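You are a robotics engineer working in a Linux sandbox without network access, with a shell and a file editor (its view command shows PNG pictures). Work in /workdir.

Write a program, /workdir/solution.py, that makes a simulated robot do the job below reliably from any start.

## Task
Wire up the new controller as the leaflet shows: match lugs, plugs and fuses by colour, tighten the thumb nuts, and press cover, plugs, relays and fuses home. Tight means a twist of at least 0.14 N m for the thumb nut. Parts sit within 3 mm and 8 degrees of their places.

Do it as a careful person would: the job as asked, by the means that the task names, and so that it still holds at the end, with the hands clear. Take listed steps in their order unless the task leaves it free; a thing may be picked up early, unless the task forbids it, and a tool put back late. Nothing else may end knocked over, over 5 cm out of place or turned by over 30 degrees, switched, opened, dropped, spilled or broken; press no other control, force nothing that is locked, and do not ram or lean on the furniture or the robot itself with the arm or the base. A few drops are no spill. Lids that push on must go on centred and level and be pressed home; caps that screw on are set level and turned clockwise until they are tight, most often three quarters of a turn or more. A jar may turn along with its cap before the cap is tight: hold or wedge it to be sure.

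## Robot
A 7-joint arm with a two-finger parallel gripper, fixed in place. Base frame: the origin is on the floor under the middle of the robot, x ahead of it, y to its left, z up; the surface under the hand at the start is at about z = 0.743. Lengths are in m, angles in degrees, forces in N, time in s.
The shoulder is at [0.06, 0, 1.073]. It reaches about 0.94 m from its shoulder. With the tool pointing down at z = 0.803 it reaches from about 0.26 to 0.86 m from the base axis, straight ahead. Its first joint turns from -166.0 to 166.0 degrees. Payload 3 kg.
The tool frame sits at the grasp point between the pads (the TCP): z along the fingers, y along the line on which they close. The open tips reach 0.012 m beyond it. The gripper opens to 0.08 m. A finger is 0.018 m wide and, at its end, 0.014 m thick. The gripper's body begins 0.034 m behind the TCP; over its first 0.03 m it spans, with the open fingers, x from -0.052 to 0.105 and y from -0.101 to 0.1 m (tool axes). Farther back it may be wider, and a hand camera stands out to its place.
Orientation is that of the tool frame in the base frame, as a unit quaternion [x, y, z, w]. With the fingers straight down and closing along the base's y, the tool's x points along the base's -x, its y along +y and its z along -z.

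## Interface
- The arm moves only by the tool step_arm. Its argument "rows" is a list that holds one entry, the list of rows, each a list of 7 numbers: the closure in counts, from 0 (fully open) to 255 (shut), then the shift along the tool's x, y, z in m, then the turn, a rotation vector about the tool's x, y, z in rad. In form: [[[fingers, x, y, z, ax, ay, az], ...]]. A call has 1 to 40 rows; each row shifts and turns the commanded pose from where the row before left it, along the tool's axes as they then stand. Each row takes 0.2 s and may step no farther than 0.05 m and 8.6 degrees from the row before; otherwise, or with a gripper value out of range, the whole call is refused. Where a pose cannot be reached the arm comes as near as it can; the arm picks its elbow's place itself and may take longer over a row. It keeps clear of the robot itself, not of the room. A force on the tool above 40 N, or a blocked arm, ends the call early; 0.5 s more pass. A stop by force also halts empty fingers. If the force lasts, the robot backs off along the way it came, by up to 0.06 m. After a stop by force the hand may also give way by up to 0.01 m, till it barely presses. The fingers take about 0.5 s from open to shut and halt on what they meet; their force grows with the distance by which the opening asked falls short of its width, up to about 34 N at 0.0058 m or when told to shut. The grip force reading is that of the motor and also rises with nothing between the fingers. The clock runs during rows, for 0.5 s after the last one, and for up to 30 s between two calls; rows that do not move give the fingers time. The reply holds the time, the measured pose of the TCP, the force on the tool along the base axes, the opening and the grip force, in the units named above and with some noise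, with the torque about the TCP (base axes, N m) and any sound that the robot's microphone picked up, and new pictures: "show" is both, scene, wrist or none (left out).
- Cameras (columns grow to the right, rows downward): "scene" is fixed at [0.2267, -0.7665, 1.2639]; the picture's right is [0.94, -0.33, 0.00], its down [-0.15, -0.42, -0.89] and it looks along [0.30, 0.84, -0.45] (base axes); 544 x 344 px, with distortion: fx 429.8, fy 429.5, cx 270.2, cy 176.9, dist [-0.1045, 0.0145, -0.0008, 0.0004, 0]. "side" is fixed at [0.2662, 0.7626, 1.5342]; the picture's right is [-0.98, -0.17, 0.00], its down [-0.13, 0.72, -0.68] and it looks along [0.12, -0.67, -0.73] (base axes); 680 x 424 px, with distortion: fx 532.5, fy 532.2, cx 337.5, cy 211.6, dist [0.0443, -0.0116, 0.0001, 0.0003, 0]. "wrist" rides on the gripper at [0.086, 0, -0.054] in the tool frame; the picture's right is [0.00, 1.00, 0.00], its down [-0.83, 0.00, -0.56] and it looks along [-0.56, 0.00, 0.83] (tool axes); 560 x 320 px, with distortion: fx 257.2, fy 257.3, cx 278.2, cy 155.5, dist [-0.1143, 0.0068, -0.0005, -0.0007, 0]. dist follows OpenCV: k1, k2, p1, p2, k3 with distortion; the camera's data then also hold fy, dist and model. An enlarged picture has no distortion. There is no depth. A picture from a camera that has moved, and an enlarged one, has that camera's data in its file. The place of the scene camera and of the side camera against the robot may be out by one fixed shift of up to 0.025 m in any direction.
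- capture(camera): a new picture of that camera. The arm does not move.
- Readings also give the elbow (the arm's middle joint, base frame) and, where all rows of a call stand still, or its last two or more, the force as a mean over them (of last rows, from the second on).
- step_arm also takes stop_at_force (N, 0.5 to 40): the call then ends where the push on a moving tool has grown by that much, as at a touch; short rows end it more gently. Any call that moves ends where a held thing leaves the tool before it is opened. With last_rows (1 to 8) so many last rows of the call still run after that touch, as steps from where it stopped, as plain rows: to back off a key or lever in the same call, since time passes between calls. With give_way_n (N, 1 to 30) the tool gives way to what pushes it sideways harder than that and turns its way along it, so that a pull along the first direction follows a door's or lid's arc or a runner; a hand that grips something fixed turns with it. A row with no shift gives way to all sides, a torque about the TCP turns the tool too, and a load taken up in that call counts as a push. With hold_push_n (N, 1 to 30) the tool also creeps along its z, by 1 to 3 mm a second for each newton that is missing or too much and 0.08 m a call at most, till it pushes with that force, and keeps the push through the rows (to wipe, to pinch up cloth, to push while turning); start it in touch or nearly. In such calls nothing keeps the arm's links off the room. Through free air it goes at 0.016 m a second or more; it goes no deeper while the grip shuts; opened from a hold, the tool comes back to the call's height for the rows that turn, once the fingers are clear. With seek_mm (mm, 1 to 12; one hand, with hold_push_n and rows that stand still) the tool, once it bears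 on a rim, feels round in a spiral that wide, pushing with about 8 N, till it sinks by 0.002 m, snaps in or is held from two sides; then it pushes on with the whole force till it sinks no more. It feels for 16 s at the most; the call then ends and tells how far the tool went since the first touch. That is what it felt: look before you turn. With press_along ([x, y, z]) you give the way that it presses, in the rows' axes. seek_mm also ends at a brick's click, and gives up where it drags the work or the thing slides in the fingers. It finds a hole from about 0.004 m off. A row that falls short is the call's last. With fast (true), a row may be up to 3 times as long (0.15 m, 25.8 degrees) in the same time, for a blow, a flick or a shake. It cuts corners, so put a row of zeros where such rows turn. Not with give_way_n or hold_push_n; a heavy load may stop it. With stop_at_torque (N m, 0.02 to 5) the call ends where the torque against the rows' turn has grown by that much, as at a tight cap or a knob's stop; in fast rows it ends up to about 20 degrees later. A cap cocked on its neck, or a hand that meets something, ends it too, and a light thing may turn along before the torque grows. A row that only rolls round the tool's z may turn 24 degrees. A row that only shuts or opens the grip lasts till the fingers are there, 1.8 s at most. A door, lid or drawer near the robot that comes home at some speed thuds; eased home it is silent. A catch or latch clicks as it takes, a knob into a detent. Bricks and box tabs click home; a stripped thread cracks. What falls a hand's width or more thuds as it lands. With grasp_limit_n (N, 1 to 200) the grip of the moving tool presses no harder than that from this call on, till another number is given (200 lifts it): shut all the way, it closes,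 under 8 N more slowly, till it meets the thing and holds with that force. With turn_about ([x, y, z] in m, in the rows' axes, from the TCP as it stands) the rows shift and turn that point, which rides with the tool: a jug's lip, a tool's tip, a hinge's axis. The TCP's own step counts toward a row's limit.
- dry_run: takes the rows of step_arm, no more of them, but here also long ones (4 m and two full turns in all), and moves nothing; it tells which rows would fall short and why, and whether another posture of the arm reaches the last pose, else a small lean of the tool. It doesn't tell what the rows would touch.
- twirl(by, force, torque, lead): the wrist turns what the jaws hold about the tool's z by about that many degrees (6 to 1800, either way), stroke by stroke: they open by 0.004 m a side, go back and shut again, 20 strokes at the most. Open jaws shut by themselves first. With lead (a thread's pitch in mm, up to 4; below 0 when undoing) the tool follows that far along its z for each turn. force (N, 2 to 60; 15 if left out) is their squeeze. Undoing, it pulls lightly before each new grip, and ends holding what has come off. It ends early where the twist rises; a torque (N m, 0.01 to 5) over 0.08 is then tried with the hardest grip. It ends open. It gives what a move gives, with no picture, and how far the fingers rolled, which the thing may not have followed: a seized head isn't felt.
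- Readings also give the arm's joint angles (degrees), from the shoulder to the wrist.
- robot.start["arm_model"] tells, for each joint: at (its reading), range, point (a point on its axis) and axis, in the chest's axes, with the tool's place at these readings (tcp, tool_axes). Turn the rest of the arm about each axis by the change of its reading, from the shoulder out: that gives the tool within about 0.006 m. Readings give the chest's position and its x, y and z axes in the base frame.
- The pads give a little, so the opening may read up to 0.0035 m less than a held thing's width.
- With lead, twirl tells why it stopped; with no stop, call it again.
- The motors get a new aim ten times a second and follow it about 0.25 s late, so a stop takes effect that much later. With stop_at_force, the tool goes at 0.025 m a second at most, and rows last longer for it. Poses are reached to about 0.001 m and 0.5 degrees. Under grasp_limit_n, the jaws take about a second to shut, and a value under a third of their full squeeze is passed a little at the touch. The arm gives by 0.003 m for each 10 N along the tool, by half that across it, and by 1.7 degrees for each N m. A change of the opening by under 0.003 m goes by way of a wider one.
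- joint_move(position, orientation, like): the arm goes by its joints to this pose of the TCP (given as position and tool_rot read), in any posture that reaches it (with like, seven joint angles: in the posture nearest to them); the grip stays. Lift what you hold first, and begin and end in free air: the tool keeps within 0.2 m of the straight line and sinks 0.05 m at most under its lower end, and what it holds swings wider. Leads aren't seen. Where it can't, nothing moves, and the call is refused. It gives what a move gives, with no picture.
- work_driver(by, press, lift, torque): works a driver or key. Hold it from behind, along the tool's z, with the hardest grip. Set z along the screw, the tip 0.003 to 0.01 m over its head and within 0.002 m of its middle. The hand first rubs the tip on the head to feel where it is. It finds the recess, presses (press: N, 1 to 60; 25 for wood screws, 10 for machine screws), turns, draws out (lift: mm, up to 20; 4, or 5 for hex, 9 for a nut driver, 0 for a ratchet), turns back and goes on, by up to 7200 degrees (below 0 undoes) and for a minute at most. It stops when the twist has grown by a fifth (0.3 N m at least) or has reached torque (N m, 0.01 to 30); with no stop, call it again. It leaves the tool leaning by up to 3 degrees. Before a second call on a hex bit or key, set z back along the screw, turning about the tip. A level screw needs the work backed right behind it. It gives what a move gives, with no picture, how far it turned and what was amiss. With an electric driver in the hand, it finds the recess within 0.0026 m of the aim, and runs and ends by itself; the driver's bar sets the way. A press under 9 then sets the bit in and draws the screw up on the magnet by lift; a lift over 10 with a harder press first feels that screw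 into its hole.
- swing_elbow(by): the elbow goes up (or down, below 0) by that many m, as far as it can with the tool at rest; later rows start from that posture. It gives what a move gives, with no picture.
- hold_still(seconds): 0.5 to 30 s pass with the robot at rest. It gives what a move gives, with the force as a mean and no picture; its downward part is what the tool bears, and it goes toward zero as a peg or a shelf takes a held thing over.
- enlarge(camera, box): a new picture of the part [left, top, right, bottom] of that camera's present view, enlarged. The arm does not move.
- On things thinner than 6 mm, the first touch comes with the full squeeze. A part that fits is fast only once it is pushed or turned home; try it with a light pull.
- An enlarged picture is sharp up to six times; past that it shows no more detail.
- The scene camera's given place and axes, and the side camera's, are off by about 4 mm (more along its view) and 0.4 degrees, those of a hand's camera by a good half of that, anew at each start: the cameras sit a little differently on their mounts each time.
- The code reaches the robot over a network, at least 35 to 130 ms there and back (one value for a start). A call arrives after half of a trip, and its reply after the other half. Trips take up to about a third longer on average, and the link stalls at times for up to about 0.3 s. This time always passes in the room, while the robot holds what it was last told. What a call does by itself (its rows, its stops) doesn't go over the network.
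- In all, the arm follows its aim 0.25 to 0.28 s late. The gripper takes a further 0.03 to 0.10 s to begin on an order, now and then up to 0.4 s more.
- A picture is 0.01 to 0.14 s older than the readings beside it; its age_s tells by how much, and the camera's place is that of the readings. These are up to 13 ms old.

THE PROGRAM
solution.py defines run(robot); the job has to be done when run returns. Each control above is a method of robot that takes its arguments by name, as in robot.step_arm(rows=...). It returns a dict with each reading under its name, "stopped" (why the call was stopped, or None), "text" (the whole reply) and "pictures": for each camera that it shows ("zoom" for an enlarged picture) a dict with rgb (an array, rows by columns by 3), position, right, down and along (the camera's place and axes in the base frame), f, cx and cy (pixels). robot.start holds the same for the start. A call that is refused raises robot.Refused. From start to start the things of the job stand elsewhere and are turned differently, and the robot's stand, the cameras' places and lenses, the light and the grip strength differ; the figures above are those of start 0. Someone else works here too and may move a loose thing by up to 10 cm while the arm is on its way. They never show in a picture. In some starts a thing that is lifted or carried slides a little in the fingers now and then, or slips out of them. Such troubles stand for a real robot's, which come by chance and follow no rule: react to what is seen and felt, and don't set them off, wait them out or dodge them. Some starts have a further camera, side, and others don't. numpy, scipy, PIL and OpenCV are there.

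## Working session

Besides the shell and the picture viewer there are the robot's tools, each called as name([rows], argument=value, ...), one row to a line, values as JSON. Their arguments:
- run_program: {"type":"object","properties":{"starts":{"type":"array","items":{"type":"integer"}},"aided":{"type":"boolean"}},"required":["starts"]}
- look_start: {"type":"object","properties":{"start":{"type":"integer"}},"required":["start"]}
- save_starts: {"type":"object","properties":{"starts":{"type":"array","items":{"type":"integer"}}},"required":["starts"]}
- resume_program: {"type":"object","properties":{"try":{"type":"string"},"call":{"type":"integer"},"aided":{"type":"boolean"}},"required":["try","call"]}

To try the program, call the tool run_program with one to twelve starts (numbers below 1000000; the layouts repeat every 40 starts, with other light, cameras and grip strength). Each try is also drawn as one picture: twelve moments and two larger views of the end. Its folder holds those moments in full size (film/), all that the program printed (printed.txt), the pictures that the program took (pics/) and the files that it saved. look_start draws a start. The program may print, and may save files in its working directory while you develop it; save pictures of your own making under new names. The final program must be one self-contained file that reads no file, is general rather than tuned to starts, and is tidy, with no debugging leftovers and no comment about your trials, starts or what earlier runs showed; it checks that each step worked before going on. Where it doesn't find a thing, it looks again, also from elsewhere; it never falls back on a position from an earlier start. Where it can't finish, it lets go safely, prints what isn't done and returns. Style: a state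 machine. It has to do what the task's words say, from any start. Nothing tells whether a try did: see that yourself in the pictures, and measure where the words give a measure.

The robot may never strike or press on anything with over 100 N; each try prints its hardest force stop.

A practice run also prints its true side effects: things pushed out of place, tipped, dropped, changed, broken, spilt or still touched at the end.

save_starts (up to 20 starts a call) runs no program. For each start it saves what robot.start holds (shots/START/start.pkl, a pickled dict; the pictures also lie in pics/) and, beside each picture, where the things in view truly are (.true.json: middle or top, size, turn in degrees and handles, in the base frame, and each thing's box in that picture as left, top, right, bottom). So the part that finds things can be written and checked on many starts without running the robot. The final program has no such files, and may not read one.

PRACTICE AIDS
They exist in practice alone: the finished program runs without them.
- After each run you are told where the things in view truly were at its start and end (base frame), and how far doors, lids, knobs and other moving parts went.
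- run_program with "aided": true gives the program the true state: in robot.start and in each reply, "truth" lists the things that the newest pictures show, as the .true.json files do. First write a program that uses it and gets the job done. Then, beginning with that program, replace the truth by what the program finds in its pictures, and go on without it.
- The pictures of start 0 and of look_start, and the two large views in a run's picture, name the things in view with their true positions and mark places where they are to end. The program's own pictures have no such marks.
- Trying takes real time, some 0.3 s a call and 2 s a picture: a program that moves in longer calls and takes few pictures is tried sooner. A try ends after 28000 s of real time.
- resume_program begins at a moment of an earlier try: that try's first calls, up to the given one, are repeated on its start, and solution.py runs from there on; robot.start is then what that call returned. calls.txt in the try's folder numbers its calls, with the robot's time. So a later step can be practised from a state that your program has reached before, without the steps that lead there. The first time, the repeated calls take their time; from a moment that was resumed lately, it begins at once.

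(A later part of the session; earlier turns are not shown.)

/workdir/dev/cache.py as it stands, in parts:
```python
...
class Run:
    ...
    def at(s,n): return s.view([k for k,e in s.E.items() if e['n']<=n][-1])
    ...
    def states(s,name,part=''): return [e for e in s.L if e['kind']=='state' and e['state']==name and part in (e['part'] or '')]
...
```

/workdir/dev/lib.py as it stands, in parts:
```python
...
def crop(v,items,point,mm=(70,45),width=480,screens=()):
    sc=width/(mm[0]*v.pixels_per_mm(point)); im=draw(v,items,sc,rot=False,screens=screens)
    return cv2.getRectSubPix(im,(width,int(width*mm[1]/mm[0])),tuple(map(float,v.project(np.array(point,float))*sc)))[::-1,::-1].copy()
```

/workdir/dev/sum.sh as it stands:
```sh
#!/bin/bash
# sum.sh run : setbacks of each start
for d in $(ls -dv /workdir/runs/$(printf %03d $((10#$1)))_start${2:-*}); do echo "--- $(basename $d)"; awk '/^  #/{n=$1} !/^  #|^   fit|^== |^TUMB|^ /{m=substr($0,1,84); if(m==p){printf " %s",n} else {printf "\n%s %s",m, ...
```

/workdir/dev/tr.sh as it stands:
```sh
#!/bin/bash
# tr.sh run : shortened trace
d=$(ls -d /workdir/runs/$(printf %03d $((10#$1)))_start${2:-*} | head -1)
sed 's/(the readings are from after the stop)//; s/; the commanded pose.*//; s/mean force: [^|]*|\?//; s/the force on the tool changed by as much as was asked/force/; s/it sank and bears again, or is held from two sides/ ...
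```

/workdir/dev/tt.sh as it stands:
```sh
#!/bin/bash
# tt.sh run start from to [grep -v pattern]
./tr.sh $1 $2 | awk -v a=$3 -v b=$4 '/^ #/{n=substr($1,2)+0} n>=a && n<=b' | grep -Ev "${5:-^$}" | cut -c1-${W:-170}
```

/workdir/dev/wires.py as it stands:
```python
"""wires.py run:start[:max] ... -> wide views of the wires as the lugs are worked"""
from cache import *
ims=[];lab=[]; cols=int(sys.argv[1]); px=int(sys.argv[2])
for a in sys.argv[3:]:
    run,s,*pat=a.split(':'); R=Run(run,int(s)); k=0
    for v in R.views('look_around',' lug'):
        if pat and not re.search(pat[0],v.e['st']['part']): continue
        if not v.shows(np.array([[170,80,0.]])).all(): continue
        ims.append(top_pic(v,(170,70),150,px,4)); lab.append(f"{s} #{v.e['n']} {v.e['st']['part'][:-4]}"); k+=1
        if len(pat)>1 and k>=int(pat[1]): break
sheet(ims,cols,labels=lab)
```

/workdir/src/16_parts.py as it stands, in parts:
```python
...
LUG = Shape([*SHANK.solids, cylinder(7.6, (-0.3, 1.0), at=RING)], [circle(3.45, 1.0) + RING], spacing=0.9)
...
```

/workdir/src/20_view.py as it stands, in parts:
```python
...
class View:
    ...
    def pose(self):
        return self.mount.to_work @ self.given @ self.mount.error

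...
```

run_program(starts=[42,3,47,51,133,137,139,143,145,149,150,153])

```text
start 42: the program ran to its end; ended at 1004 s after 574 calls; force stops 1, the hardest at 40 N; side effects: none; picture: runs/030_start42/film.png
truly, at the start (base frame, m): red power lug middle [0.32, 0.511, 0.749], turned -146.0 degrees; yellow power lug middle [0.297, 0.555, 0.748], turned -44.0 degrees; green power lug middle [0.305, 0.466, 0.75], turned 37.0 degrees; blue power lug middle [0.259, 0.481, 0.749], turned -38.0 degrees; black power lug middle [0.247, 0.443, 0.748], turned -45.0 degrees; thumb nut middle [-0.001, 0.486, 0.75], turned 52.0 degrees; thumb nut middle [0.037, 0.455, 0.75], turned -33.0 degrees; thumb nut middle [0.079, 0.423, 0.75], turned -42.0 degrees; thumb nut middle [0.132, 0.379, 0.75], turned 101.0 degrees; thumb nut middle [0.138, 0.298, 0.75], turned 93.0 degrees; terminal cover middle [0.194, 0.646, 0.752], turned 40.0 degrees; white throttle plug middle [0.532, 0.234, 0.749], turned 44.0 degrees; orange hall plug middle [0.599, 0.23, 0.749], turned 52.0 degrees; purple brake plug middle [0.644, 0.292, 0.749], turned 44.0 degrees; power relay middle [0.071, 0.523, 0.765], turned -45.0 degrees; power relay middle [0.111, 0.483, 0.765], turned -45.0 degrees
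truly, at the end (base frame, m): red power lug middle [0.317, 0.506, 0.749], turned -146.0 degrees; yellow power lug middle [0.297, 0.555, 0.748], turned -45.0 degrees; green power lug middle [0.297, 0.461, 0.74], turned 37.0 degrees; blue power lug middle [0.343, 0.284, 0.762], turned 46.0 degrees; black power lug middle [0.373, 0.254, 0.763], turned 44.0 degrees; thumb nut middle [-0.001, 0.486, 0.75], turned 52.0 degrees; thumb nut middle [0.037, 0.455, 0.75], turned -33.0 degrees; thumb nut middle [0.079, 0.423, 0.75], turned -42.0 degrees; thumb nut middle [0.105, 0.41, 0.75], turned 96.0 degrees; thumb nut middle [0.138, 0.298, 0.75], turned 93.0 degrees; terminal cover middle [0.194, 0.646, 0.752], turned 40.0 degrees; white throttle plug middle [0.559, 0.218, 0.749], turned 21.0 degrees; orange hall plug middle [0.599, 0.23, 0.749], turned 52.0 degrees; purple brake plug middle [0.644, 0.292, 0.749], turned 44.0 degrees; power relay middle [0.071, 0.523, 0.765], turned -45.0 degrees; power relay middle [0.111, 0.483, 0.765], turned -45.0 degrees

start 3: the program ran to its end; ended at 309 s after 173 calls; force stops 0; side effects: none; picture: runs/030_start3/film.png
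truly, at the start (base frame, m): red power lug middle [0.435, 0.539, 0.75], turned -113.0 degrees; yellow power lug middle [0.409, 0.661, 0.748], turned -60.0 degrees; green power lug middle [0.372, 0.559, 0.748], turned -45.0 degrees; blue power lug middle [0.363, 0.518, 0.748], turned -51.0 degrees; black power lug middle [0.353, 0.479, 0.748], turned -45.0 degrees; thumb nut middle [0.127, 0.526, 0.75], turned -60.0 degrees; thumb nut middle [0.153, 0.495, 0.75], turned -45.0 degrees; thumb nut middle [0.223, 0.381, 0.75], turned -43.0 degrees; thumb nut middle [0.177, 0.436, 0.75], turned -54.0 degrees; thumb nut middle [0.259, 0.358, 0.75], turned 170.0 degrees; terminal cover middle [0.3, 0.691, 0.752], turned 47.0 degrees; white throttle plug middle [0.643, 0.242, 0.749], turned 41.0 degrees; orange hall plug middle [0.704, 0.263, 0.749], turned 51.0 degrees; purple brake plug middle [0.764, 0.324, 0.749], turned 43.0 degrees; power relay middle [0.177, 0.559, 0.765], turned -45.0 degrees; power relay middle [0.273, 0.567, 0.757], turned -45.0 degrees
truly, at the end (base frame, m): red power lug middle [0.358, 0.412, 0.761], turned 58.0 degrees; yellow power lug middle [0.388, 0.38, 0.762], turned 52.0 degrees; green power lug middle [0.417, 0.351, 0.761], turned 54.0 degrees; blue power lug middle [0.448, 0.32, 0.762], turned 50.0 degrees; black power lug middle [0.479, 0.289, 0.765], turned 45.0 degrees; thumb nut middle [0.127, 0.526, 0.75], turned -60.0 degrees; thumb nut middle [0.153, 0.495, 0.75], turned -45.0 degrees; thumb nut middle [0.223, 0.381, 0.75], turned -43.0 degrees; thumb nut middle [0.177, 0.436, 0.75], turned -54.0 degrees; thumb nut middle [0.259, 0.358, 0.75], turned 170.0 degrees; terminal cover middle [0.3, 0.691, 0.752], turned 47.0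 degrees; white throttle plug middle [0.652, 0.235, 0.749], turned 25.0 degrees; orange hall plug middle [0.704, 0.263, 0.749], turned 51.0 degrees; purple brake plug middle [0.764, 0.324, 0.749], turned 43.0 degrees; power relay middle [0.177, 0.559, 0.765], turned -45.0 degrees; power relay middle [0.273, 0.567, 0.757], turned -45.0 degrees

start 47: the program ran to its end; ended at 797 s after 433 calls; force stops 2, the hardest at 86 N; side effects: none; picture: runs/030_start47/film.png
truly, at the start (base frame, m): red power lug middle [0.416, 0.468, 0.748], turned 61.0 degrees; yellow power lug middle [0.396, 0.417, 0.749], turned -17.0 degrees; green power lug middle [0.333, 0.47, 0.748], turned -49.0 degrees; blue power lug middle [0.364, 0.322, 0.748], turned -52.0 degrees; black power lug middle [0.407, 0.328, 0.749], turned 48.0 degrees; thumb nut middle [0.071, 0.398, 0.75], turned -53.0 degrees; thumb nut middle [0.109, 0.354, 0.75], turned -43.0 degrees; thumb nut middle [0.145, 0.385, 0.75], turned 66.0 degrees; thumb nut middle [0.137, 0.328, 0.75], turned -51.0 degrees; thumb nut middle [0.217, 0.258, 0.75], turned 119.0 degrees; terminal cover middle [0.33, 0.696, 0.752], turned 71.0 degrees; white throttle plug middle [0.634, 0.126, 0.749], turned 48.0 degrees; orange hall plug middle [0.669, 0.162, 0.749], turned 43.0 degrees; purple brake plug middle [0.701, 0.236, 0.749], turned 41.0 degrees; power relay middle [0.188, 0.51, 0.76], turned -93.0 degrees; power relay middle [0.182, 0.412, 0.765], turned -45.0 degrees
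truly, at the end (base frame, m): red power lug middle [0.325, 0.303, 0.764], turned 45.0 degrees; yellow power lug middle [0.352, 0.276, 0.763], turned 59.0 degrees; green power lug middle [0.384, 0.245, 0.766], turned 50.0 degrees; blue power lug middle [0.416, 0.213, 0.764], turned 42.0 degrees; black power lug middle [0.442, 0.186, 0.762], turned 53.0 degrees; thumb nut middle [0.071, 0.398, 0.75], turned -53.0 degrees; thumb nut middle [0.109, 0.354, 0.75], turned -43.0 degrees; thumb nut middle [0.145, 0.385, 0.75], turned 66.0 degrees; thumb nut middle [0.137, 0.328, 0.75], turned -51.0 degrees; thumb nut middle [0.217, 0.258, 0.75], turned 119.0 degrees; terminal cover middle [0.33, 0.696, 0.752], turned 71.0 degrees; white throttle plug middle [0.634, 0.126, 0.749], turned 48.0 degrees; orange hall plug middle [0.669, 0.162, 0.749], turned 43.0 degrees; purple brake plug middle [0.701, 0.236, 0.749], turned 41.0 degrees; power relay middle [0.188, 0.51, 0.76], turned -93.0 degrees; power relay middle [0.182, 0.412, 0.765], turned -45.0 degrees

start 51: the program ran to its end; ended at 1403 s after 692 calls; force stops 0; side effects: none; picture: runs/030_start51/film.png
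truly, at the start (base frame, m): red power lug middle [0.406, 0.603, 0.749], turned 120.0 degrees; yellow power lug middle [0.331, 0.605, 0.748], turned -46.0 degrees; green power lug middle [0.318, 0.561, 0.748], turned -44.0 degrees; blue power lug middle [0.285, 0.506, 0.748], turned -50.0 degrees; black power lug middle [0.351, 0.457, 0.748], turned 107.0 degrees; thumb nut middle [0.054, 0.53, 0.75], turned -150.0 degrees; thumb nut middle [0.078, 0.49, 0.75], turned -25.0 degrees; thumb nut middle [0.112, 0.465, 0.75], turned -45.0 degrees; thumb nut middle [0.15, 0.424, 0.75], turned 69.0 degrees; thumb nut middle [0.164, 0.373, 0.75], turned -87.0 degrees; terminal cover middle [0.22, 0.67, 0.752], turned 58.0 degrees; white throttle plug middle [0.578, 0.255, 0.749], turned 38.0 degrees; orange hall plug middle [0.621, 0.284, 0.749], turned 42.0 degrees; purple brake plug middle [0.654, 0.327, 0.749], turned 40.0 degrees; power relay middle [0.106, 0.559, 0.765], turned -45.0 degrees; power relay middle [0.146, 0.518, 0.765], turned -45.0 degrees
truly, at the end (base frame, m): red power lug middle [0.406, 0.603, 0.749], turned 120.0 degrees; yellow power lug middle [0.341, 0.619, 0.748], turned -51.0 degrees; green power lug middle [0.316, 0.559, 0.748], turned -46.0 degrees; blue power lug middle [0.287, 0.503, 0.748], turned -49.0 degrees; black power lug middle [0.396, 0.369, 0.748], turned 62.0 degrees; thumb nut middle [0.054, 0.53, 0.75], turned -150.0 degrees; thumb nut middle [0.078, 0.49, 0.75], turned -25.0 degrees; thumb nut middle [0.112, 0.465, 0.75], turned -45.0 degrees; thumb nut middle [0.15, 0.424, 0.75], turned 69.0 degrees; thumb nut middle [0.164, 0.373, 0.75], turned -87.0 degrees; terminal cover middle [0.22, 0.67, 0.752], turned 58.0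 degrees; white throttle plug middle [0.578, 0.255, 0.749], turned 38.0 degrees; orange hall plug middle [0.621, 0.284, 0.749], turned 42.0 degrees; purple brake plug middle [0.654, 0.327, 0.749], turned 40.0 degrees; power relay middle [0.106, 0.559, 0.765], turned -45.0 degrees; power relay middle [0.146, 0.518, 0.765], turned -45.0 degrees

start 133: the program ran to its end; ended at 290 s after 154 calls; force stops 0; side effects: none; picture: runs/030_start133/film.png
truly, at the start (base frame, m): red power lug middle [0.477, 0.432, 0.749], turned -91.0 degrees; yellow power lug middle [0.416, 0.504, 0.748], turned -42.0 degrees; green power lug middle [0.423, 0.446, 0.748], turned -44.0 degrees; blue power lug middle [0.413, 0.406, 0.748], turned -47.0 degrees; black power lug middle [0.392, 0.375, 0.748], turned -46.0 degrees; thumb nut middle [0.153, 0.415, 0.75], turned -47.0 degrees; thumb nut middle [0.211, 0.379, 0.75], turned -41.0 degrees; thumb nut middle [0.201, 0.318, 0.75], turned -11.0 degrees; thumb nut middle [0.256, 0.313, 0.75], turned 127.0 degrees; thumb nut middle [0.26, 0.254, 0.75], turned -162.0 degrees; terminal cover middle [0.322, 0.578, 0.752], turned -148.0 degrees; white throttle plug middle [0.679, 0.167, 0.749], turned 42.0 degrees; orange hall plug middle [0.741, 0.178, 0.749], turned 47.0 degrees; purple brake plug middle [0.797, 0.218, 0.749], turned 50.0 degrees; power relay middle [0.212, 0.453, 0.765], turned -45.0 degrees; power relay middle [0.252, 0.412, 0.765], turned -45.0 degrees
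truly, at the end (base frame, m): red power lug middle [0.399, 0.301, 0.762], turned 35.0 degrees; yellow power lug middle [0.424, 0.274, 0.762], turned 49.0 degrees; green power lug middle [0.455, 0.243, 0.761], turned 44.0 degrees; blue power lug middle [0.485, 0.212, 0.762], turned 41.0 degrees; black power lug middle [0.514, 0.184, 0.764], turned 46.0 degrees; thumb nut middle [0.153, 0.415, 0.75], turned -47.0 degrees; thumb nut middle [0.211, 0.379, 0.75], turned -41.0 degrees; thumb nut middle [0.201, 0.318, 0.75], turned -11.0 degrees; thumb nut middle [0.256, 0.313, 0.75], turned 127.0 degrees; thumb nut middle [0.26, 0.254, 0.75], turned -162.0 degrees; terminal cover middle [0.322, 0.578, 0.752], turned -148.0 degrees; white throttle plug middle [0.699, 0.157, 0.749], turned 18.0 degrees; orange hall plug middle [0.741, 0.178, 0.749], turned 46.0 degrees; purple brake plug middle [0.797, 0.218, 0.749], turned 50.0 degrees; power relay middle [0.212, 0.453, 0.765], turned -45.0 degrees; power relay middle [0.252, 0.412, 0.765], turned -45.0 degrees

start 137: the program ran to its end; ended at 438 s after 277 calls; force stops 0; side effects: none; picture: runs/030_start137/film.png
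truly, at the start (base frame, m): red power lug middle [0.459, 0.633, 0.748], turned 44.0 degrees; yellow power lug middle [0.371, 0.618, 0.748], turned -39.0 degrees; green power lug middle [0.367, 0.568, 0.748], turned -39.0 degrees; blue power lug middle [0.341, 0.536, 0.748], turned -44.0 degrees; black power lug middle [0.377, 0.469, 0.748], turned -50.0 degrees; thumb nut middle [0.155, 0.505, 0.75], turned -46.0 degrees; thumb nut middle [0.107, 0.488, 0.75], turned 22.0 degrees; thumb nut middle [0.184, 0.469, 0.75], turned 12.0 degrees; thumb nut middle [0.197, 0.419, 0.75], turned -58.0 degrees; thumb nut middle [0.247, 0.363, 0.75], turned -11.0 degrees; terminal cover middle [0.339, 0.754, 0.752], turned 31.0 degrees; white throttle plug middle [0.662, 0.28, 0.749], turned 39.0 degrees; orange hall plug middle [0.72, 0.282, 0.749], turned 47.0 degrees; purple brake plug middle [0.752, 0.309, 0.749], turned 41.0 degrees; power relay middle [0.234, 0.626, 0.76], turned -21.0 degrees; power relay middle [0.223, 0.589, 0.755], turned 152.0 degrees
truly, at the end (base frame, m): red power lug middle [0.356, 0.413, 0.761], turned 64.0 degrees; yellow power lug middle [0.388, 0.382, 0.762], turned 58.0 degrees; green power lug middle [0.417, 0.351, 0.762], turned 54.0 degrees; blue power lug middle [0.447, 0.322, 0.762], turned 55.0 degrees; black power lug middle [0.479, 0.289, 0.764], turned 43.0 degrees; thumb nut middle [0.155, 0.505, 0.75], turned -46.0 degrees; thumb nut middle [0.107, 0.488, 0.75], turned 22.0 degrees; thumb nut middle [0.184, 0.469, 0.75], turned 12.0 degrees; thumb nut middle [0.197, 0.419, 0.75], turned -58.0 degrees; thumb nut middle [0.247, 0.363, 0.75], turned -11.0 degrees; terminal cover middle [0.339, 0.754, 0.752], turned 31.0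 degrees; white throttle plug middle [0.674, 0.274, 0.749], turned 19.0 degrees; orange hall plug middle [0.72, 0.282, 0.749], turned 47.0 degrees; purple brake plug middle [0.752, 0.309, 0.749], turned 41.0 degrees; power relay middle [0.234, 0.626, 0.76], turned -21.0 degrees; power relay middle [0.223, 0.589, 0.755], turned 152.0 degrees

start 139: the program ran to its end; ended at 746 s after 375 calls; force stops 1, the hardest at 40 N; side effects: none; picture: runs/030_start139/film.png
truly, at the start (base frame, m): red power lug middle [0.297, 0.518, 0.75], turned -37.0 degrees; yellow power lug middle [0.26, 0.564, 0.749], turned -50.0 degrees; green power lug middle [0.32, 0.472, 0.748], turned -139.0 degrees; blue power lug middle [0.293, 0.421, 0.75], turned 47.0 degrees; black power lug middle [0.26, 0.44, 0.748], turned -42.0 degrees; thumb nut middle [0.002, 0.47, 0.75], turned -30.0 degrees; thumb nut middle [0.04, 0.448, 0.75], turned -46.0 degrees; thumb nut middle [0.081, 0.43, 0.75], turned -56.0 degrees; thumb nut middle [0.113, 0.405, 0.75], turned -45.0 degrees; thumb nut middle [0.125, 0.357, 0.75], turned -34.0 degrees; terminal cover middle [0.182, 0.702, 0.752], turned 44.0 degrees; white throttle plug middle [0.559, 0.241, 0.749], turned 37.0 degrees; orange hall plug middle [0.606, 0.249, 0.749], turned 46.0 degrees; purple brake plug middle [0.659, 0.288, 0.749], turned 47.0 degrees; power relay middle [0.092, 0.587, 0.755], turned -29.0 degrees; power relay middle [0.111, 0.483, 0.765], turned -45.0 degrees
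truly, at the end (base frame, m): red power lug middle [0.256, 0.373, 0.761], turned 41.0 degrees; yellow power lug middle [0.281, 0.346, 0.761], turned 59.0 degrees; green power lug middle [0.312, 0.315, 0.763], turned 50.0 degrees; blue power lug middle [0.338, 0.289, 0.764], turned 69.0 degrees; black power lug middle [0.373, 0.254, 0.762], turned 46.0 degrees; thumb nut middle [0.002, 0.47, 0.75], turned -30.0 degrees; thumb nut middle [0.04, 0.448, 0.75], turned -46.0 degrees; thumb nut middle [0.081, 0.43, 0.75], turned -56.0 degrees; thumb nut middle [0.113, 0.405, 0.75], turned -45.0 degrees; thumb nut middle [0.125, 0.357, 0.75], turned -34.0 degrees; terminal cover middle [0.182, 0.702, 0.752], turned 44.0 degrees; white throttle plug middle [0.571, 0.234, 0.749], turned 19.0 degrees; orange hall plug middle [0.606, 0.249, 0.749], turned 45.0 degrees; purple brake plug middle [0.659, 0.288, 0.749], turned 47.0 degrees; power relay middle [0.092, 0.587, 0.755], turned -29.0 degrees; power relay middle [0.111, 0.483, 0.765], turned -45.0 degrees

start 143: the program ran to its end; ended at 358 s after 189 calls; force stops 0; side effects: none; picture: runs/030_start143/film.png
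truly, at the start (base frame, m): red power lug middle [0.438, 0.647, 0.748], turned 102.0 degrees; yellow power lug middle [0.396, 0.683, 0.748], turned -40.0 degrees; green power lug middle [0.393, 0.634, 0.748], turned -42.0 degrees; blue power lug middle [0.327, 0.601, 0.749], turned -43.0 degrees; black power lug middle [0.413, 0.5, 0.749], turned 155.0 degrees; thumb nut middle [0.149, 0.571, 0.75], turned -39.0 degrees; thumb nut middle [0.179, 0.543, 0.75], turned -16.0 degrees; thumb nut middle [0.142, 0.509, 0.75], turned 47.0 degrees; thumb nut middle [0.221, 0.464, 0.75], turned 51.0 degrees; thumb nut middle [0.323, 0.342, 0.75], turned 146.0 degrees; terminal cover middle [0.313, 0.753, 0.752], turned 47.0 degrees; white throttle plug middle [0.663, 0.343, 0.749], turned 47.0 degrees; orange hall plug middle [0.71, 0.354, 0.749], turned 44.0 degrees; purple brake plug middle [0.749, 0.426, 0.749], turned 43.0 degrees; power relay middle [0.123, 0.675, 0.754], turned -172.0 degrees; power relay middle [0.217, 0.589, 0.765], turned -45.0 degrees
truly, at the end (base frame, m): red power lug middle [0.357, 0.483, 0.761], turned 61.0 degrees; yellow power lug middle [0.388, 0.453, 0.763], turned 57.0 degrees; green power lug middle [0.418, 0.422, 0.762], turned 54.0 degrees; blue power lug middle [0.447, 0.392, 0.765], turned 54.0 degrees; black power lug middle [0.479, 0.362, 0.763], turned 47.0 degrees; thumb nut middle [0.149, 0.571, 0.75], turned -39.0 degrees; thumb nut middle [0.179, 0.543, 0.75], turned -16.0 degrees; thumb nut middle [0.142, 0.509, 0.75], turned 47.0 degrees; thumb nut middle [0.221, 0.464, 0.75], turned 51.0 degrees; thumb nut middle [0.323, 0.342, 0.75], turned 146.0 degrees; terminal cover middle [0.313, 0.753, 0.752], turned 47.0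 degrees; white throttle plug middle [0.663, 0.343, 0.749], turned 47.0 degrees; orange hall plug middle [0.71, 0.354, 0.749], turned 44.0 degrees; purple brake plug middle [0.749, 0.426, 0.749], turned 43.0 degrees; power relay middle [0.123, 0.675, 0.754], turned -172.0 degrees; power relay middle [0.217, 0.589, 0.765], turned -45.0 degrees

start 145: the program ran to its end; ended at 299 s after 160 calls; force stops 0; side effects: none; picture: runs/030_start145/film.png
truly, at the start (base frame, m): red power lug middle [0.391, 0.51, 0.749], turned -145.0 degrees; yellow power lug middle [0.34, 0.568, 0.749], turned 34.0 degrees; green power lug middle [0.321, 0.537, 0.749], turned -54.0 degrees; blue power lug middle [0.316, 0.496, 0.748], turned -43.0 degrees; black power lug middle [0.313, 0.451, 0.748], turned -46.0 degrees; thumb nut middle [0.098, 0.49, 0.75], turned -45.0 degrees; thumb nut middle [0.066, 0.435, 0.75], turned 68.0 degrees; thumb nut middle [0.129, 0.448, 0.75], turned -57.0 degrees; thumb nut middle [0.183, 0.364, 0.75], turned -57.0 degrees; thumb nut middle [0.224, 0.301, 0.75], turned 41.0 degrees; terminal cover middle [0.376, 0.737, 0.752], turned 34.0 degrees; white throttle plug middle [0.619, 0.253, 0.749], turned 51.0 degrees; orange hall plug middle [0.665, 0.265, 0.749], turned 42.0 degrees; purple brake plug middle [0.684, 0.306, 0.749], turned 50.0 degrees; power relay middle [0.141, 0.523, 0.765], turned -45.0 degrees; power relay middle [0.182, 0.483, 0.765], turned -45.0 degrees
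truly, at the end (base frame, m): red power lug middle [0.328, 0.372, 0.761], turned 37.0 degrees; yellow power lug middle [0.351, 0.346, 0.761], turned 59.0 degrees; green power lug middle [0.38, 0.317, 0.763], turned 62.0 degrees; blue power lug middle [0.412, 0.286, 0.763], turned 52.0 degrees; black power lug middle [0.443, 0.255, 0.765], turned 49.0 degrees; thumb nut middle [0.098, 0.49, 0.75], turned -45.0 degrees; thumb nut middle [0.066, 0.435, 0.75], turned 68.0 degrees; thumb nut middle [0.129, 0.448, 0.75], turned -57.0 degrees; thumb nut middle [0.183, 0.364, 0.75], turned -57.0 degrees; thumb nut middle [0.224, 0.301, 0.75], turned 41.0 degrees; terminal cover middle [0.376, 0.737, 0.752], turned 34.0 degrees; white throttle plug middle [0.64, 0.244, 0.749], turned 33.0 degrees; orange hall plug middle [0.665, 0.265, 0.749], turned 41.0 degrees; purple brake plug middle [0.684, 0.306, 0.749], turned 50.0 degrees; power relay middle [0.141, 0.523, 0.765], turned -45.0 degrees; power relay middle [0.182, 0.483, 0.765], turned -45.0 degrees

start 149: the program ran to its end; ended at 481 s after 227 calls; force stops 0; side effects: none; picture: runs/030_start149/film.png
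truly, at the start (base frame, m): red power lug middle [0.375, 0.587, 0.749], turned 5.0 degrees; yellow power lug middle [0.336, 0.538, 0.748], turned -38.0 degrees; green power lug middle [0.299, 0.494, 0.748], turned -43.0 degrees; blue power lug middle [0.269, 0.468, 0.748], turned -43.0 degrees; black power lug middle [0.355, 0.369, 0.749], turned 113.0 degrees; thumb nut middle [0.054, 0.398, 0.75], turned 33.0 degrees; thumb nut middle [0.052, 0.457, 0.75], turned -55.0 degrees; thumb nut middle [0.167, 0.333, 0.75], turned -33.0 degrees; thumb nut middle [0.126, 0.356, 0.75], turned -50.0 degrees; thumb nut middle [0.184, 0.274, 0.75], turned 66.0 degrees; terminal cover middle [0.211, 0.658, 0.752], turned -7.0 degrees; white throttle plug middle [0.573, 0.195, 0.749], turned 40.0 degrees; orange hall plug middle [0.616, 0.243, 0.749], turned 41.0 degrees; purple brake plug middle [0.688, 0.259, 0.749], turned 43.0 degrees; power relay middle [0.074, 0.551, 0.754], turned 128.0 degrees; power relay middle [0.16, 0.542, 0.76], turned -106.0 degrees
truly, at the end (base frame, m): red power lug middle [0.287, 0.341, 0.762], turned 59.0 degrees; yellow power lug middle [0.315, 0.313, 0.763], turned 66.0 degrees; green power lug middle [0.346, 0.282, 0.763], turned 60.0 degrees; blue power lug middle [0.374, 0.253, 0.764], turned 65.0 degrees; black power lug middle [0.412, 0.215, 0.762], turned 28.0 degrees; thumb nut middle [0.054, 0.398, 0.75], turned 33.0 degrees; thumb nut middle [0.052, 0.457, 0.75], turned -55.0 degrees; thumb nut middle [0.167, 0.333, 0.75], turned -33.0 degrees; thumb nut middle [0.126, 0.356, 0.75], turned -50.0 degrees; thumb nut middle [0.184, 0.274, 0.75], turned 66.0 degrees; terminal cover middle [0.211, 0.658, 0.752], turned -7.0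 degrees; white throttle plug middle [0.573, 0.195, 0.749], turned 40.0 degrees; orange hall plug middle [0.616, 0.243, 0.749], turned 41.0 degrees; purple brake plug middle [0.688, 0.259, 0.749], turned 43.0 degrees; power relay middle [0.074, 0.551, 0.754], turned 128.0 degrees; power relay middle [0.16, 0.542, 0.76], turned -106.0 degrees

start 150: the program ran to its end; ended at 320 s after 171 calls; force stops 0; side effects: none; picture: runs/030_start150/film.png
truly, at the start (base frame, m): red power lug middle [0.521, 0.528, 0.748], turned 53.0 degrees; yellow power lug middle [0.41, 0.513, 0.748], turned -37.0 degrees; green power lug middle [0.413, 0.448, 0.748], turned -46.0 degrees; blue power lug middle [0.394, 0.398, 0.748], turned -45.0 degrees; black power lug middle [0.448, 0.322, 0.748], turned 160.0 degrees; thumb nut middle [0.171, 0.411, 0.75], turned 47.0 degrees; thumb nut middle [0.137, 0.392, 0.75], turned 40.0 degrees; thumb nut middle [0.192, 0.348, 0.75], turned -60.0 degrees; thumb nut middle [0.25, 0.32, 0.75], turned -55.0 degrees; thumb nut middle [0.319, 0.193, 0.75], turned -110.0 degrees; terminal cover middle [0.348, 0.593, 0.752], turned 46.0 degrees; white throttle plug middle [0.688, 0.171, 0.749], turned 45.0 degrees; orange hall plug middle [0.724, 0.185, 0.749], turned 45.0 degrees; purple brake plug middle [0.777, 0.248, 0.749], turned 48.0 degrees; power relay middle [0.235, 0.494, 0.754], turned -115.0 degrees; power relay middle [0.252, 0.412, 0.765], turned -45.0 degrees
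truly, at the end (base frame, m): red power lug middle [0.395, 0.304, 0.762], turned 50.0 degrees; yellow power lug middle [0.42, 0.275, 0.767], turned 66.0 degrees; green power lug middle [0.452, 0.247, 0.762], turned 59.0 degrees; blue power lug middle [0.481, 0.217, 0.764], turned 62.0 degrees; black power lug middle [0.516, 0.182, 0.763], turned 42.0 degrees; thumb nut middle [0.171, 0.411, 0.75], turned 47.0 degrees; thumb nut middle [0.137, 0.392, 0.75], turned 40.0 degrees; thumb nut middle [0.192, 0.348, 0.75], turned -60.0 degrees; thumb nut middle [0.25, 0.32, 0.75], turned -55.0 degrees; thumb nut middle [0.319, 0.193, 0.75], turned -110.0 degrees; terminal cover middle [0.348, 0.593, 0.752], turned 46.0 degrees; white throttle plug middle [0.688, 0.171, 0.749], turned 45.0 degrees; orange hall plug middle [0.724, 0.185, 0.749], turned 45.0 degrees; purple brake plug middle [0.777, 0.248, 0.749], turned 48.0 degrees; power relay middle [0.235, 0.494, 0.754], turned -115.0 degrees; power relay middle [0.252, 0.412, 0.765], turned -45.0 degrees

start 153: the program ran to its end; ended at 719 s after 559 calls; force stops 101, the hardest at 72 N; side effects: none; picture: runs/030_start153/film.png
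truly, at the start (base frame, m): red power lug middle [0.353, 0.55, 0.749], turned -160.0 degrees; yellow power lug middle [0.328, 0.648, 0.748], turned -48.0 degrees; green power lug middle [0.303, 0.557, 0.748], turned -46.0 degrees; blue power lug middle [0.286, 0.525, 0.748], turned -44.0 degrees; black power lug middle [0.284, 0.481, 0.748], turned -46.0 degrees; thumb nut middle [0.036, 0.541, 0.75], turned 49.0 degrees; thumb nut middle [0.098, 0.483, 0.75], turned -145.0 degrees; thumb nut middle [0.076, 0.447, 0.75], turned 161.0 degrees; thumb nut middle [0.162, 0.406, 0.75], turned -35.0 degrees; thumb nut middle [0.111, 0.403, 0.75], turned 51.0 degrees; terminal cover middle [0.237, 0.68, 0.752], turned 43.0 degrees; white throttle plug middle [0.6, 0.251, 0.749], turned 39.0 degrees; orange hall plug middle [0.623, 0.299, 0.749], turned 49.0 degrees; purple brake plug middle [0.669, 0.335, 0.749], turned 48.0 degrees; power relay middle [0.077, 0.593, 0.76], turned -91.0 degrees; power relay middle [0.146, 0.518, 0.765], turned -45.0 degrees
truly, at the end (base frame, m): red power lug middle [0.333, 0.353, 0.775], turned 170.0 degrees; yellow power lug middle [0.315, 0.382, 0.761], turned 60.0 degrees; green power lug middle [0.347, 0.351, 0.762], turned 51.0 degrees; blue power lug middle [0.377, 0.32, 0.762], turned 50.0 degrees; black power lug middle [0.409, 0.289, 0.763], turned 43.0 degrees; thumb nut middle [0.036, 0.541, 0.75], turned 49.0 degrees; thumb nut middle [0.098, 0.483, 0.75], turned -145.0 degrees; thumb nut middle [0.076, 0.447, 0.75], turned 161.0 degrees; thumb nut middle [0.162, 0.406, 0.75], turned -35.0 degrees; thumb nut middle [0.111, 0.403, 0.75], turned 51.0 degrees; terminal cover middle [0.237, 0.68, 0.752], turned 43.0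 degrees; white throttle plug middle [0.606, 0.247, 0.749], turned 27.0 degrees; orange hall plug middle [0.629, 0.298, 0.749], turned 31.0 degrees; purple brake plug middle [0.669, 0.335, 0.749], turned 48.0 degrees; power relay middle [0.077, 0.593, 0.76], turned -91.0 degrees; power relay middle [0.146, 0.518, 0.765], turned -45.0 degrees
```

```bash
cd /workdir/dev; ./sum.sh 30 | cut -c1-150
```

```text
--- 030_start3
green lug: the red lug is in the way #58
The controller is wired up. #173
--- 030_start42
green lug: the fingers do not hold it as planned #183
green lug: it is nowhere to be seen #386 #567
OUT OF TIME #569
Not done: green lug, yellow lug, red lug. #574
--- 030_start47
black lug: the blue lug is in the way #15
blue lug: the fingers do not hold it as planned #24
black lug: the blue lug is in the way #36
blue lug: there was no room to grip it #46
black lug: the yellow lug is in the way #125
black lug: the fingers meet something beside it #189
yellow lug: the red lug is in the way #327 #352
The controller is wired up. #433
--- 030_start51
black lug: stopped in row 4: the force on the tool changed by as much as was asked;  #32
black lug: it is nowhere to be seen #301
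black lug: the yellow lug is in the way #416
black lug: stopped in row 7: the force on the tool changed by as much as was asked;  #683
OUT OF TIME #687
Not done: black lug, blue lug, green lug, yellow lug, red lug. #692
--- 030_start133
green lug: the red lug is in the way #54
The controller is wired up. #154
--- 030_start137
yellow lug: it is not home yet #186
yellow lug: the fingers do not hold it as planned #197
yellow lug: it is not home yet #207
The controller is wired up. #277
--- 030_start139
black lug: the blue lug is in the way #19
blue lug: stopped in row 4: the force on the tool changed by as much as was asked; t #36
blue lug: the green lug is in the way #89
green lug: the fingers meet something beside it #142
blue lug: the green lug is in the way #153
green lug: the fingers do not hold it as planned #233
green lug: the ring does not go over the stud #257 #264
yellow lug: the red lug is in the way #301
The controller is wired up. #375
--- 030_start143
The controller is wired up. #189
--- 030_start145
green lug: the red lug is in the way #55
The controller is wired up. #160
--- 030_start149
black lug: the ring does not go over the stud #63 #71
The controller is wired up. #227
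--- 030_start150
The controller is wired up. #171
--- 030_start153
green lug: the red lug is in the way #53
red lug: stopped in row 6: the force on the tool changed by as much as was asked; th #65
yellow lug: the red lug is in the way #95
red lug: stopped in row 7: the force on the tool changed by as much as was asked; th #109
red lug: the fingers do not hold it as planned #143
red lug: it is nowhere to be seen #166
red lug: stopped in row 3: the force on the tool passed its limit at 45 N (the readi #168
red lug: it is nowhere to be seen #187
red lug: stopped in row 4: the force on the tool passed its limit at 44 N (the readi #189
SKIPPED red lug #189
black lug: stopped in row 4: the force on the tool passed its limit at 46 N (the rea #199
black lug: stopped in row 3: the force on the tool passed its limit at 46 N (the rea #201
black lug: stopped in row 4: the force on the tool passed its limit at 67 N (the rea #210
black lug: stopped in row 3: the force on the tool passed its limit at 51 N (the rea #212
black lug: stopped in row 4: the force on the tool passed its limit at 59 N (the rea #221
black lug: stopped in row 3: the force on the tool passed its limit at 48 N (the rea #223
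black lug: stopped in row 4: the force on the tool passed its limit at 69 N (the rea #234
black lug: stopped in row 3: the force on the tool passed its limit at 48 N (the rea #236
black lug: stopped in row 4: the force on the tool passed its limit at 56 N (the rea #245
black lug: stopped in row 3: the force on the tool passed its limit at 46 N (the rea #247
black lug: stopped in row 4: the force on the tool passed its limit at 58 N (the rea #256
black lug: stopped in row 3: the force on the tool passed its limit at 46 N (the rea #258
black lug: stopped in row 4: the force on the tool passed its limit at 67 N (the rea #267
black lug: stopped in row 3: the force on the tool passed its limit at 48 N (the rea #269
black lug: stopped in row 4: the force on the tool passed its limit at 60 N (the rea #278
black lug: stopped in row 3: the force on the tool passed its limit at 48 N (the rea #280
black lug: stopped in row 4: the force on the tool passed its limit at 56 N (the rea #289
black lug: stopped in row 3: the force on the tool passed its limit at 47 N (the rea #291
black lug: stopped in row 4: the force on the tool passed its limit at 56 N (the rea #300
black lug: stopped in row 3: the force on the tool passed its limit at 47 N (the rea #302
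black lug: stopped in row 4: the force on the tool passed its limit at 46 N (the rea #311
black lug: stopped in row 3: the force on the tool passed its limit at 47 N (the rea #313
black lug: stopped in row 4: the force on the tool passed its limit at 60 N (the rea #322
black lug: stopped in row 3: the force on the tool passed its limit at 47 N (the rea #324
black lug: stopped in row 4: the force on the tool passed its limit at 59 N (the rea #333
black lug: stopped in row 3: the force on the tool passed its limit at 47 N (the rea #335
black lug: stopped in row 4: the force on the tool passed its limit at 68 N (the rea #344
black lug: stopped in row 3: the force on the tool passed its limit at 48 N (the rea #346
black lug: stopped in row 4: the force on the tool passed its limit at 47 N (the rea #355
black lug: stopped in row 3: the force on the tool passed its limit at 48 N (the rea #357
black lug: stopped in row 4: the force on the tool passed its limit at 47 N (the rea #366
black lug: stopped in row 3: the force on the tool passed its limit at 48 N (the rea #368
black lug: stopped in row 4: the force on the tool passed its limit at 58 N (the rea #377
black lug: stopped in row 3: the force on the tool passed its limit at 46 N (the rea #379
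black lug: stopped in row 4: the force on the tool passed its limit at 58 N (the rea #389
black lug: stopped in row 3: the force on the tool passed its limit at 49 N (the rea #391
black lug: stopped in row 4: the force on the tool passed its limit at 56 N (the rea #401
black lug: stopped in row 4: the force on the tool passed its limit at 50 N (the rea #403
black lug: stopped in row 4: the force on the tool passed its limit at 58 N (the rea #412
black lug: stopped in row 3: the force on the tool passed its limit at 49 N (the rea #414
black lug: stopped in row 4: the force on the tool passed its limit at 72 N (the rea #423
black lug: stopped in row 3: the force on the tool passed its limit at 49 N (the rea #425
black lug: stopped in row 4: the force on the tool passed its limit at 62 N (the rea #434
black lug: stopped in row 3: the force on the tool passed its limit at 49 N (the rea #436
black lug: stopped in row 4: the force on the tool passed its limit at 72 N (the rea #445
black lug: stopped in row 3: the force on the tool passed its limit at 47 N (the rea #447
black lug: stopped in row 4: the force on the tool passed its limit at 59 N (the rea #456
black lug: stopped in row 3: the force on the tool passed its limit at 47 N (the rea #458
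black lug: stopped in row 4: the force on the tool passed its limit at 57 N (the rea #467
black lug: stopped in row 3: the force on the tool passed its limit at 48 N (the rea #469
black lug: stopped in row 4: the force on the tool passed its limit at 59 N (the rea #478
black lug: stopped in row 3: the force on the tool passed its limit at 48 N (the rea #480
black lug: stopped in row 4: the force on the tool passed its limit at 61 N (the rea #489
black lug: stopped in row 3: the force on the tool passed its limit at 48 N (the rea #491
black lug: stopped in row 4: the force on the tool passed its limit at 60 N (the rea #500
black lug: stopped in row 3: the force on the tool passed its limit at 47 N (the rea #502
black lug: stopped in row 4: the force on the tool passed its limit at 69 N (the rea #511
black lug: stopped in row 3: the force on the tool passed its limit at 49 N (the rea #513
black lug: stopped in row 4: the force on the tool passed its limit at 62 N (the rea #522
black lug: stopped in row 3: the force on the tool passed its limit at 47 N (the rea #524
black lug: stopped in row 4: the force on the tool passed its limit at 46 N (the rea #533
black lug: stopped in row 3: the force on the tool passed its limit at 48 N (the rea #535
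black lug: stopped in row 4: the force on the tool passed its limit at 62 N (the rea #544
black lug: stopped in row 3: the force on the tool passed its limit at 49 N (the rea #546
The controller is wired up. #559
```

```bash
cd /workdir/dev && python wires.py 6 260 30:42:lug:6 30:47:lug:12 30:51:lug:6 30:139:lug:6 30:153:red:6
```

```text
(no output)
```

View /tmp/m.png

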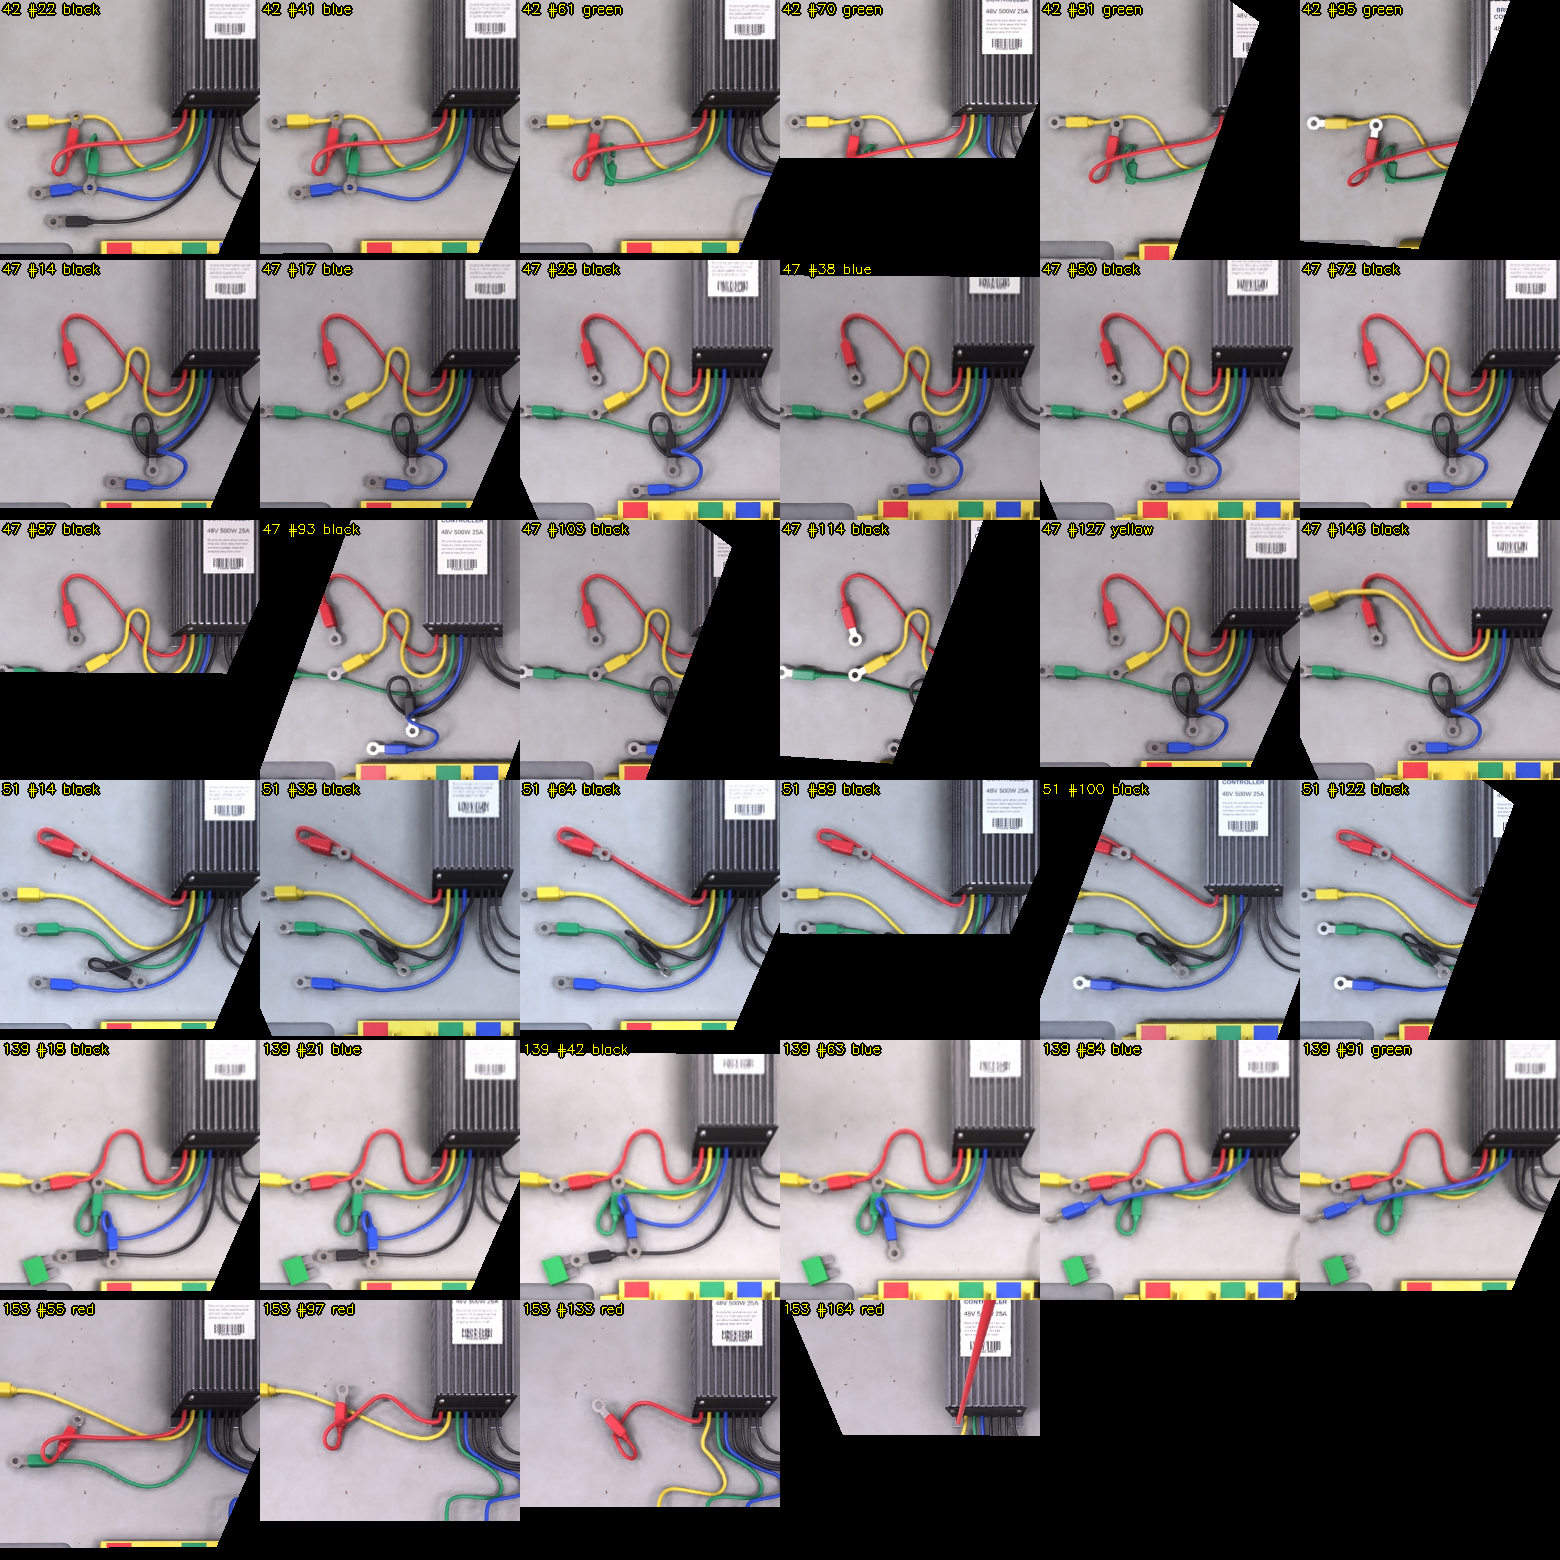

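```bash
cd /workdir/dev && grep -h "passed its limit" ../runs/030_start{42,47,139}/trace.txt | cut -c1-200; W=150 ./tt.sh 30 47 17 47 'fit|view|settle|let_go'; W=150 ./tt.sh 30 153 134 149 'fit|view|settle'; ls ../runs/030_start153/film | head -20 | tr '\n' ' '
```

```text
  #184 t342 touch<let_go_safely p[-29.2 162.8  12.9] y195 l0 d[0. 0. 0.] F[-0.4  0.6  0.5] w4.8/0 stopped in row 1: the force on the tool passed its limit at 40 N (the readings are from after the stop
  #46 t91 drag p[58.2 60.8 23.6] y0 l0 d[0. 0. 0.] F[-1.6 -0.4  3.3] w0.0/0 stopped in row 4: the force on the tool passed its limit at 40 N (the readings are from after the stop); the commanded pose 
  #177 t333 touch<reach_down p[100.7  43.9  26.7] y3 l5 d[0. 0. 0.] F[-1.1 -0.2  3.8] w20.2/0 stopped in row 6: the force on the tool passed its limit at 86 N (the readings are from after the stop); t
  #354 t720 press<seek p[36.4 83.8 26.7] y180 l10 d[0. 0. 0.] F[-0.4 -0.8  2.5] w11.3/34 mean force: [0.26, -0.83, 2.53] | the tool went since the first touch: [-0.0006, 0.0008, 0.0001] | stopped in r
== plan blue lug (after call 18, cpu 8)
 route cost 22.0 w11/37 y-51 l14 m54 -> [85. 174. 6.] y-68 l0 m37 coil 96
== approach blue lug (after call 18, cpu 8)
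 #19 t34 travel<approach p[62.8 64. 71.1] y-51 l14 d[1.2 -0.8 0.9] F[-0.5 -0.1 -0.9] w36.8/0 
== pick_up blue lug (after call 20, cpu 8)
 #23 t38 touch<reach_down p[62.1 65. 20.4] y-51 l14 d[0.4 0.8 0.8] F[0.1 0.6 2.2] w37.1/0 
 #24 t39 pick_up p[63. 65.2 23.5] y-51 l14 d[1.4 1. 3.9] F[-0.3 0.3 6.6] w0.4/29 
blue lug: the fingers do not hold it as planned
== recover blue lug (after call 24, cpu 8)
== search black lug (after call 26, cpu 8)
 #27 t45 travel<look_around p[67.9 19.3 236. ] y0 l3 d[-0.1 0.4 -0.1] F[-0.1 -0.1 1.1] w8.1/0 
black lug: the blue lug is in the way
== search blue lug (after call 36, cpu 18)
 #37 t72 travel<look_around p[44.3 30.6 236.6] y-0 l3 d[0.7 -0.5 0.5] F[0. -0.7 0.1] w8.1/0 
== plan blue lug (after call 43, cpu 23)
 route none
== drag blue lug (after call 43, cpu 24)
 #44 t88 travel<drag p[52.7 56.5 37.5] y-0 l0 d[-0.5 1.5 2.7] F[0.1 0. -1.2] w0.0/30 
 #45 t90 touch<drag p[53.4 55.5 23.6] y-0 l0 d[0. 0. 0.] F[-0.5 -0.4 0.5] w0.0/30 stop 8: force
 #46 t91 drag p[58.2 60.8 23.6] y0 l0 d[0. 0. 0.] F[-1.6 -0.4 3.3] w0.0/0 stop 4: the force on the tool passed its limit at 40 N 
blue lug: there was no room to grip it
== recover blue lug (after call 46, cpu 24)
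== plan red lug (after call 138, cpu 36)
 route cost 12.3 w11/22 y40 l-15 m43 -> [279. 164. 6.] y61 l0 m39 coil 138
== approach red lug (after call 138, cpu 36)
 #139 t271 travel<approach p[167.9 105.6 68.4] y39 l15 d[-0.6 -0.1 -0.6] F[0.3 -0.3 -0.7] w22.0/0 
== pick_up red lug (after call 140, cpu 36)
 #142 t274 touch<reach_down p[168.7 105.2 19.2] y39 l15 d[0.3 -0.6 0.1] F[0.1 0.5 -0.5] w22.0/0 
 #143 t275 pick_up p[168.7 105.2 19.2] y39 l15 d[0.3 -0.6 0.1] F[-0.2 -0. 0.1] w4.3/44 
red lug: the fingers do not hold it as planned
== recover red lug (after call 143, cpu 36)
 #144 t276 touch<let_go_safely p[168.9 105. 17.5] y39 l15 d[0. 0. 0.] F[-0.1 0.1 0.5] w4.3/42 stop 1: force
 #145 t277 let_go<let_go_safely p[168.9 105. 17.5] y39 l15 d[-0. 0. 0.] F[0.1 -0.1 -0.2] w12.1/0 
 #146 t278 let_go<let_go_safely p[168.5 104.7 47. ] y39 l15 d[-0.4 -0.4 -0.5] F[0.2 -0.6 -0.4] w12.1/0 
== search red lug (after call 146, cpu 36)
 #147 t282 travel<look_around p[112.2 50.4 210.9] y0 l3 d[0. 0. 0.] F[4.7 -1.4 -10.7] w12.5/1 stop 8: the force on the tool passed its limit at 43 N 
 #148 t284 travel<look_around p[105.2 84.6 200.1] y-0 l3 d[0. 0. 0.] F[7.6 -6. -14.1] w14.3/3 stop 3: the force on the tool passed its limit at 60 N 
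 #149 t285 travel<look_around p[187.7 113.7 208.5] y-0 l1 d[0. 0. 0.] F[2.3 -8.3 -16.1] w18.9/4 stop 4: the force on the tool passed its limit at 44 N
00_0s.png 01_29s.png 02_69s.png 03_107s.png 04_139s.png 05_192s.png 06_239s.png 07_301s.png 08_376s.png 09_490s.png 10_604s.png 11_719s.png 
```

```bash
cd /workdir/dev && cat > t_a.py <<'E'
from cache import *
R=Run(30,153); st=[e for e in R.states('pick_up','red') if e['n']<=143][-1]; pose=st['partpose']
ims=[crop(R.at(140),[(LUG,pose)],pose[:3,3],(90,90),380)]
import glob
for f in ('07_301s','11_719s'):
    im=cv2.imread(f'/workdir/runs/030_start153/film/{f}.png')[:,:,::-1]; print(im.shape); ims.append(cv2.resize(im,None,fx=380/im.shape[0],fy=380/im.shape[0]))
cv2.imwrite('/tmp/m.png',np.hstack(ims)[:,:,::-1])
E
python t_a.py
```

```text
(400, 640, 3)
(400, 640, 3)
```

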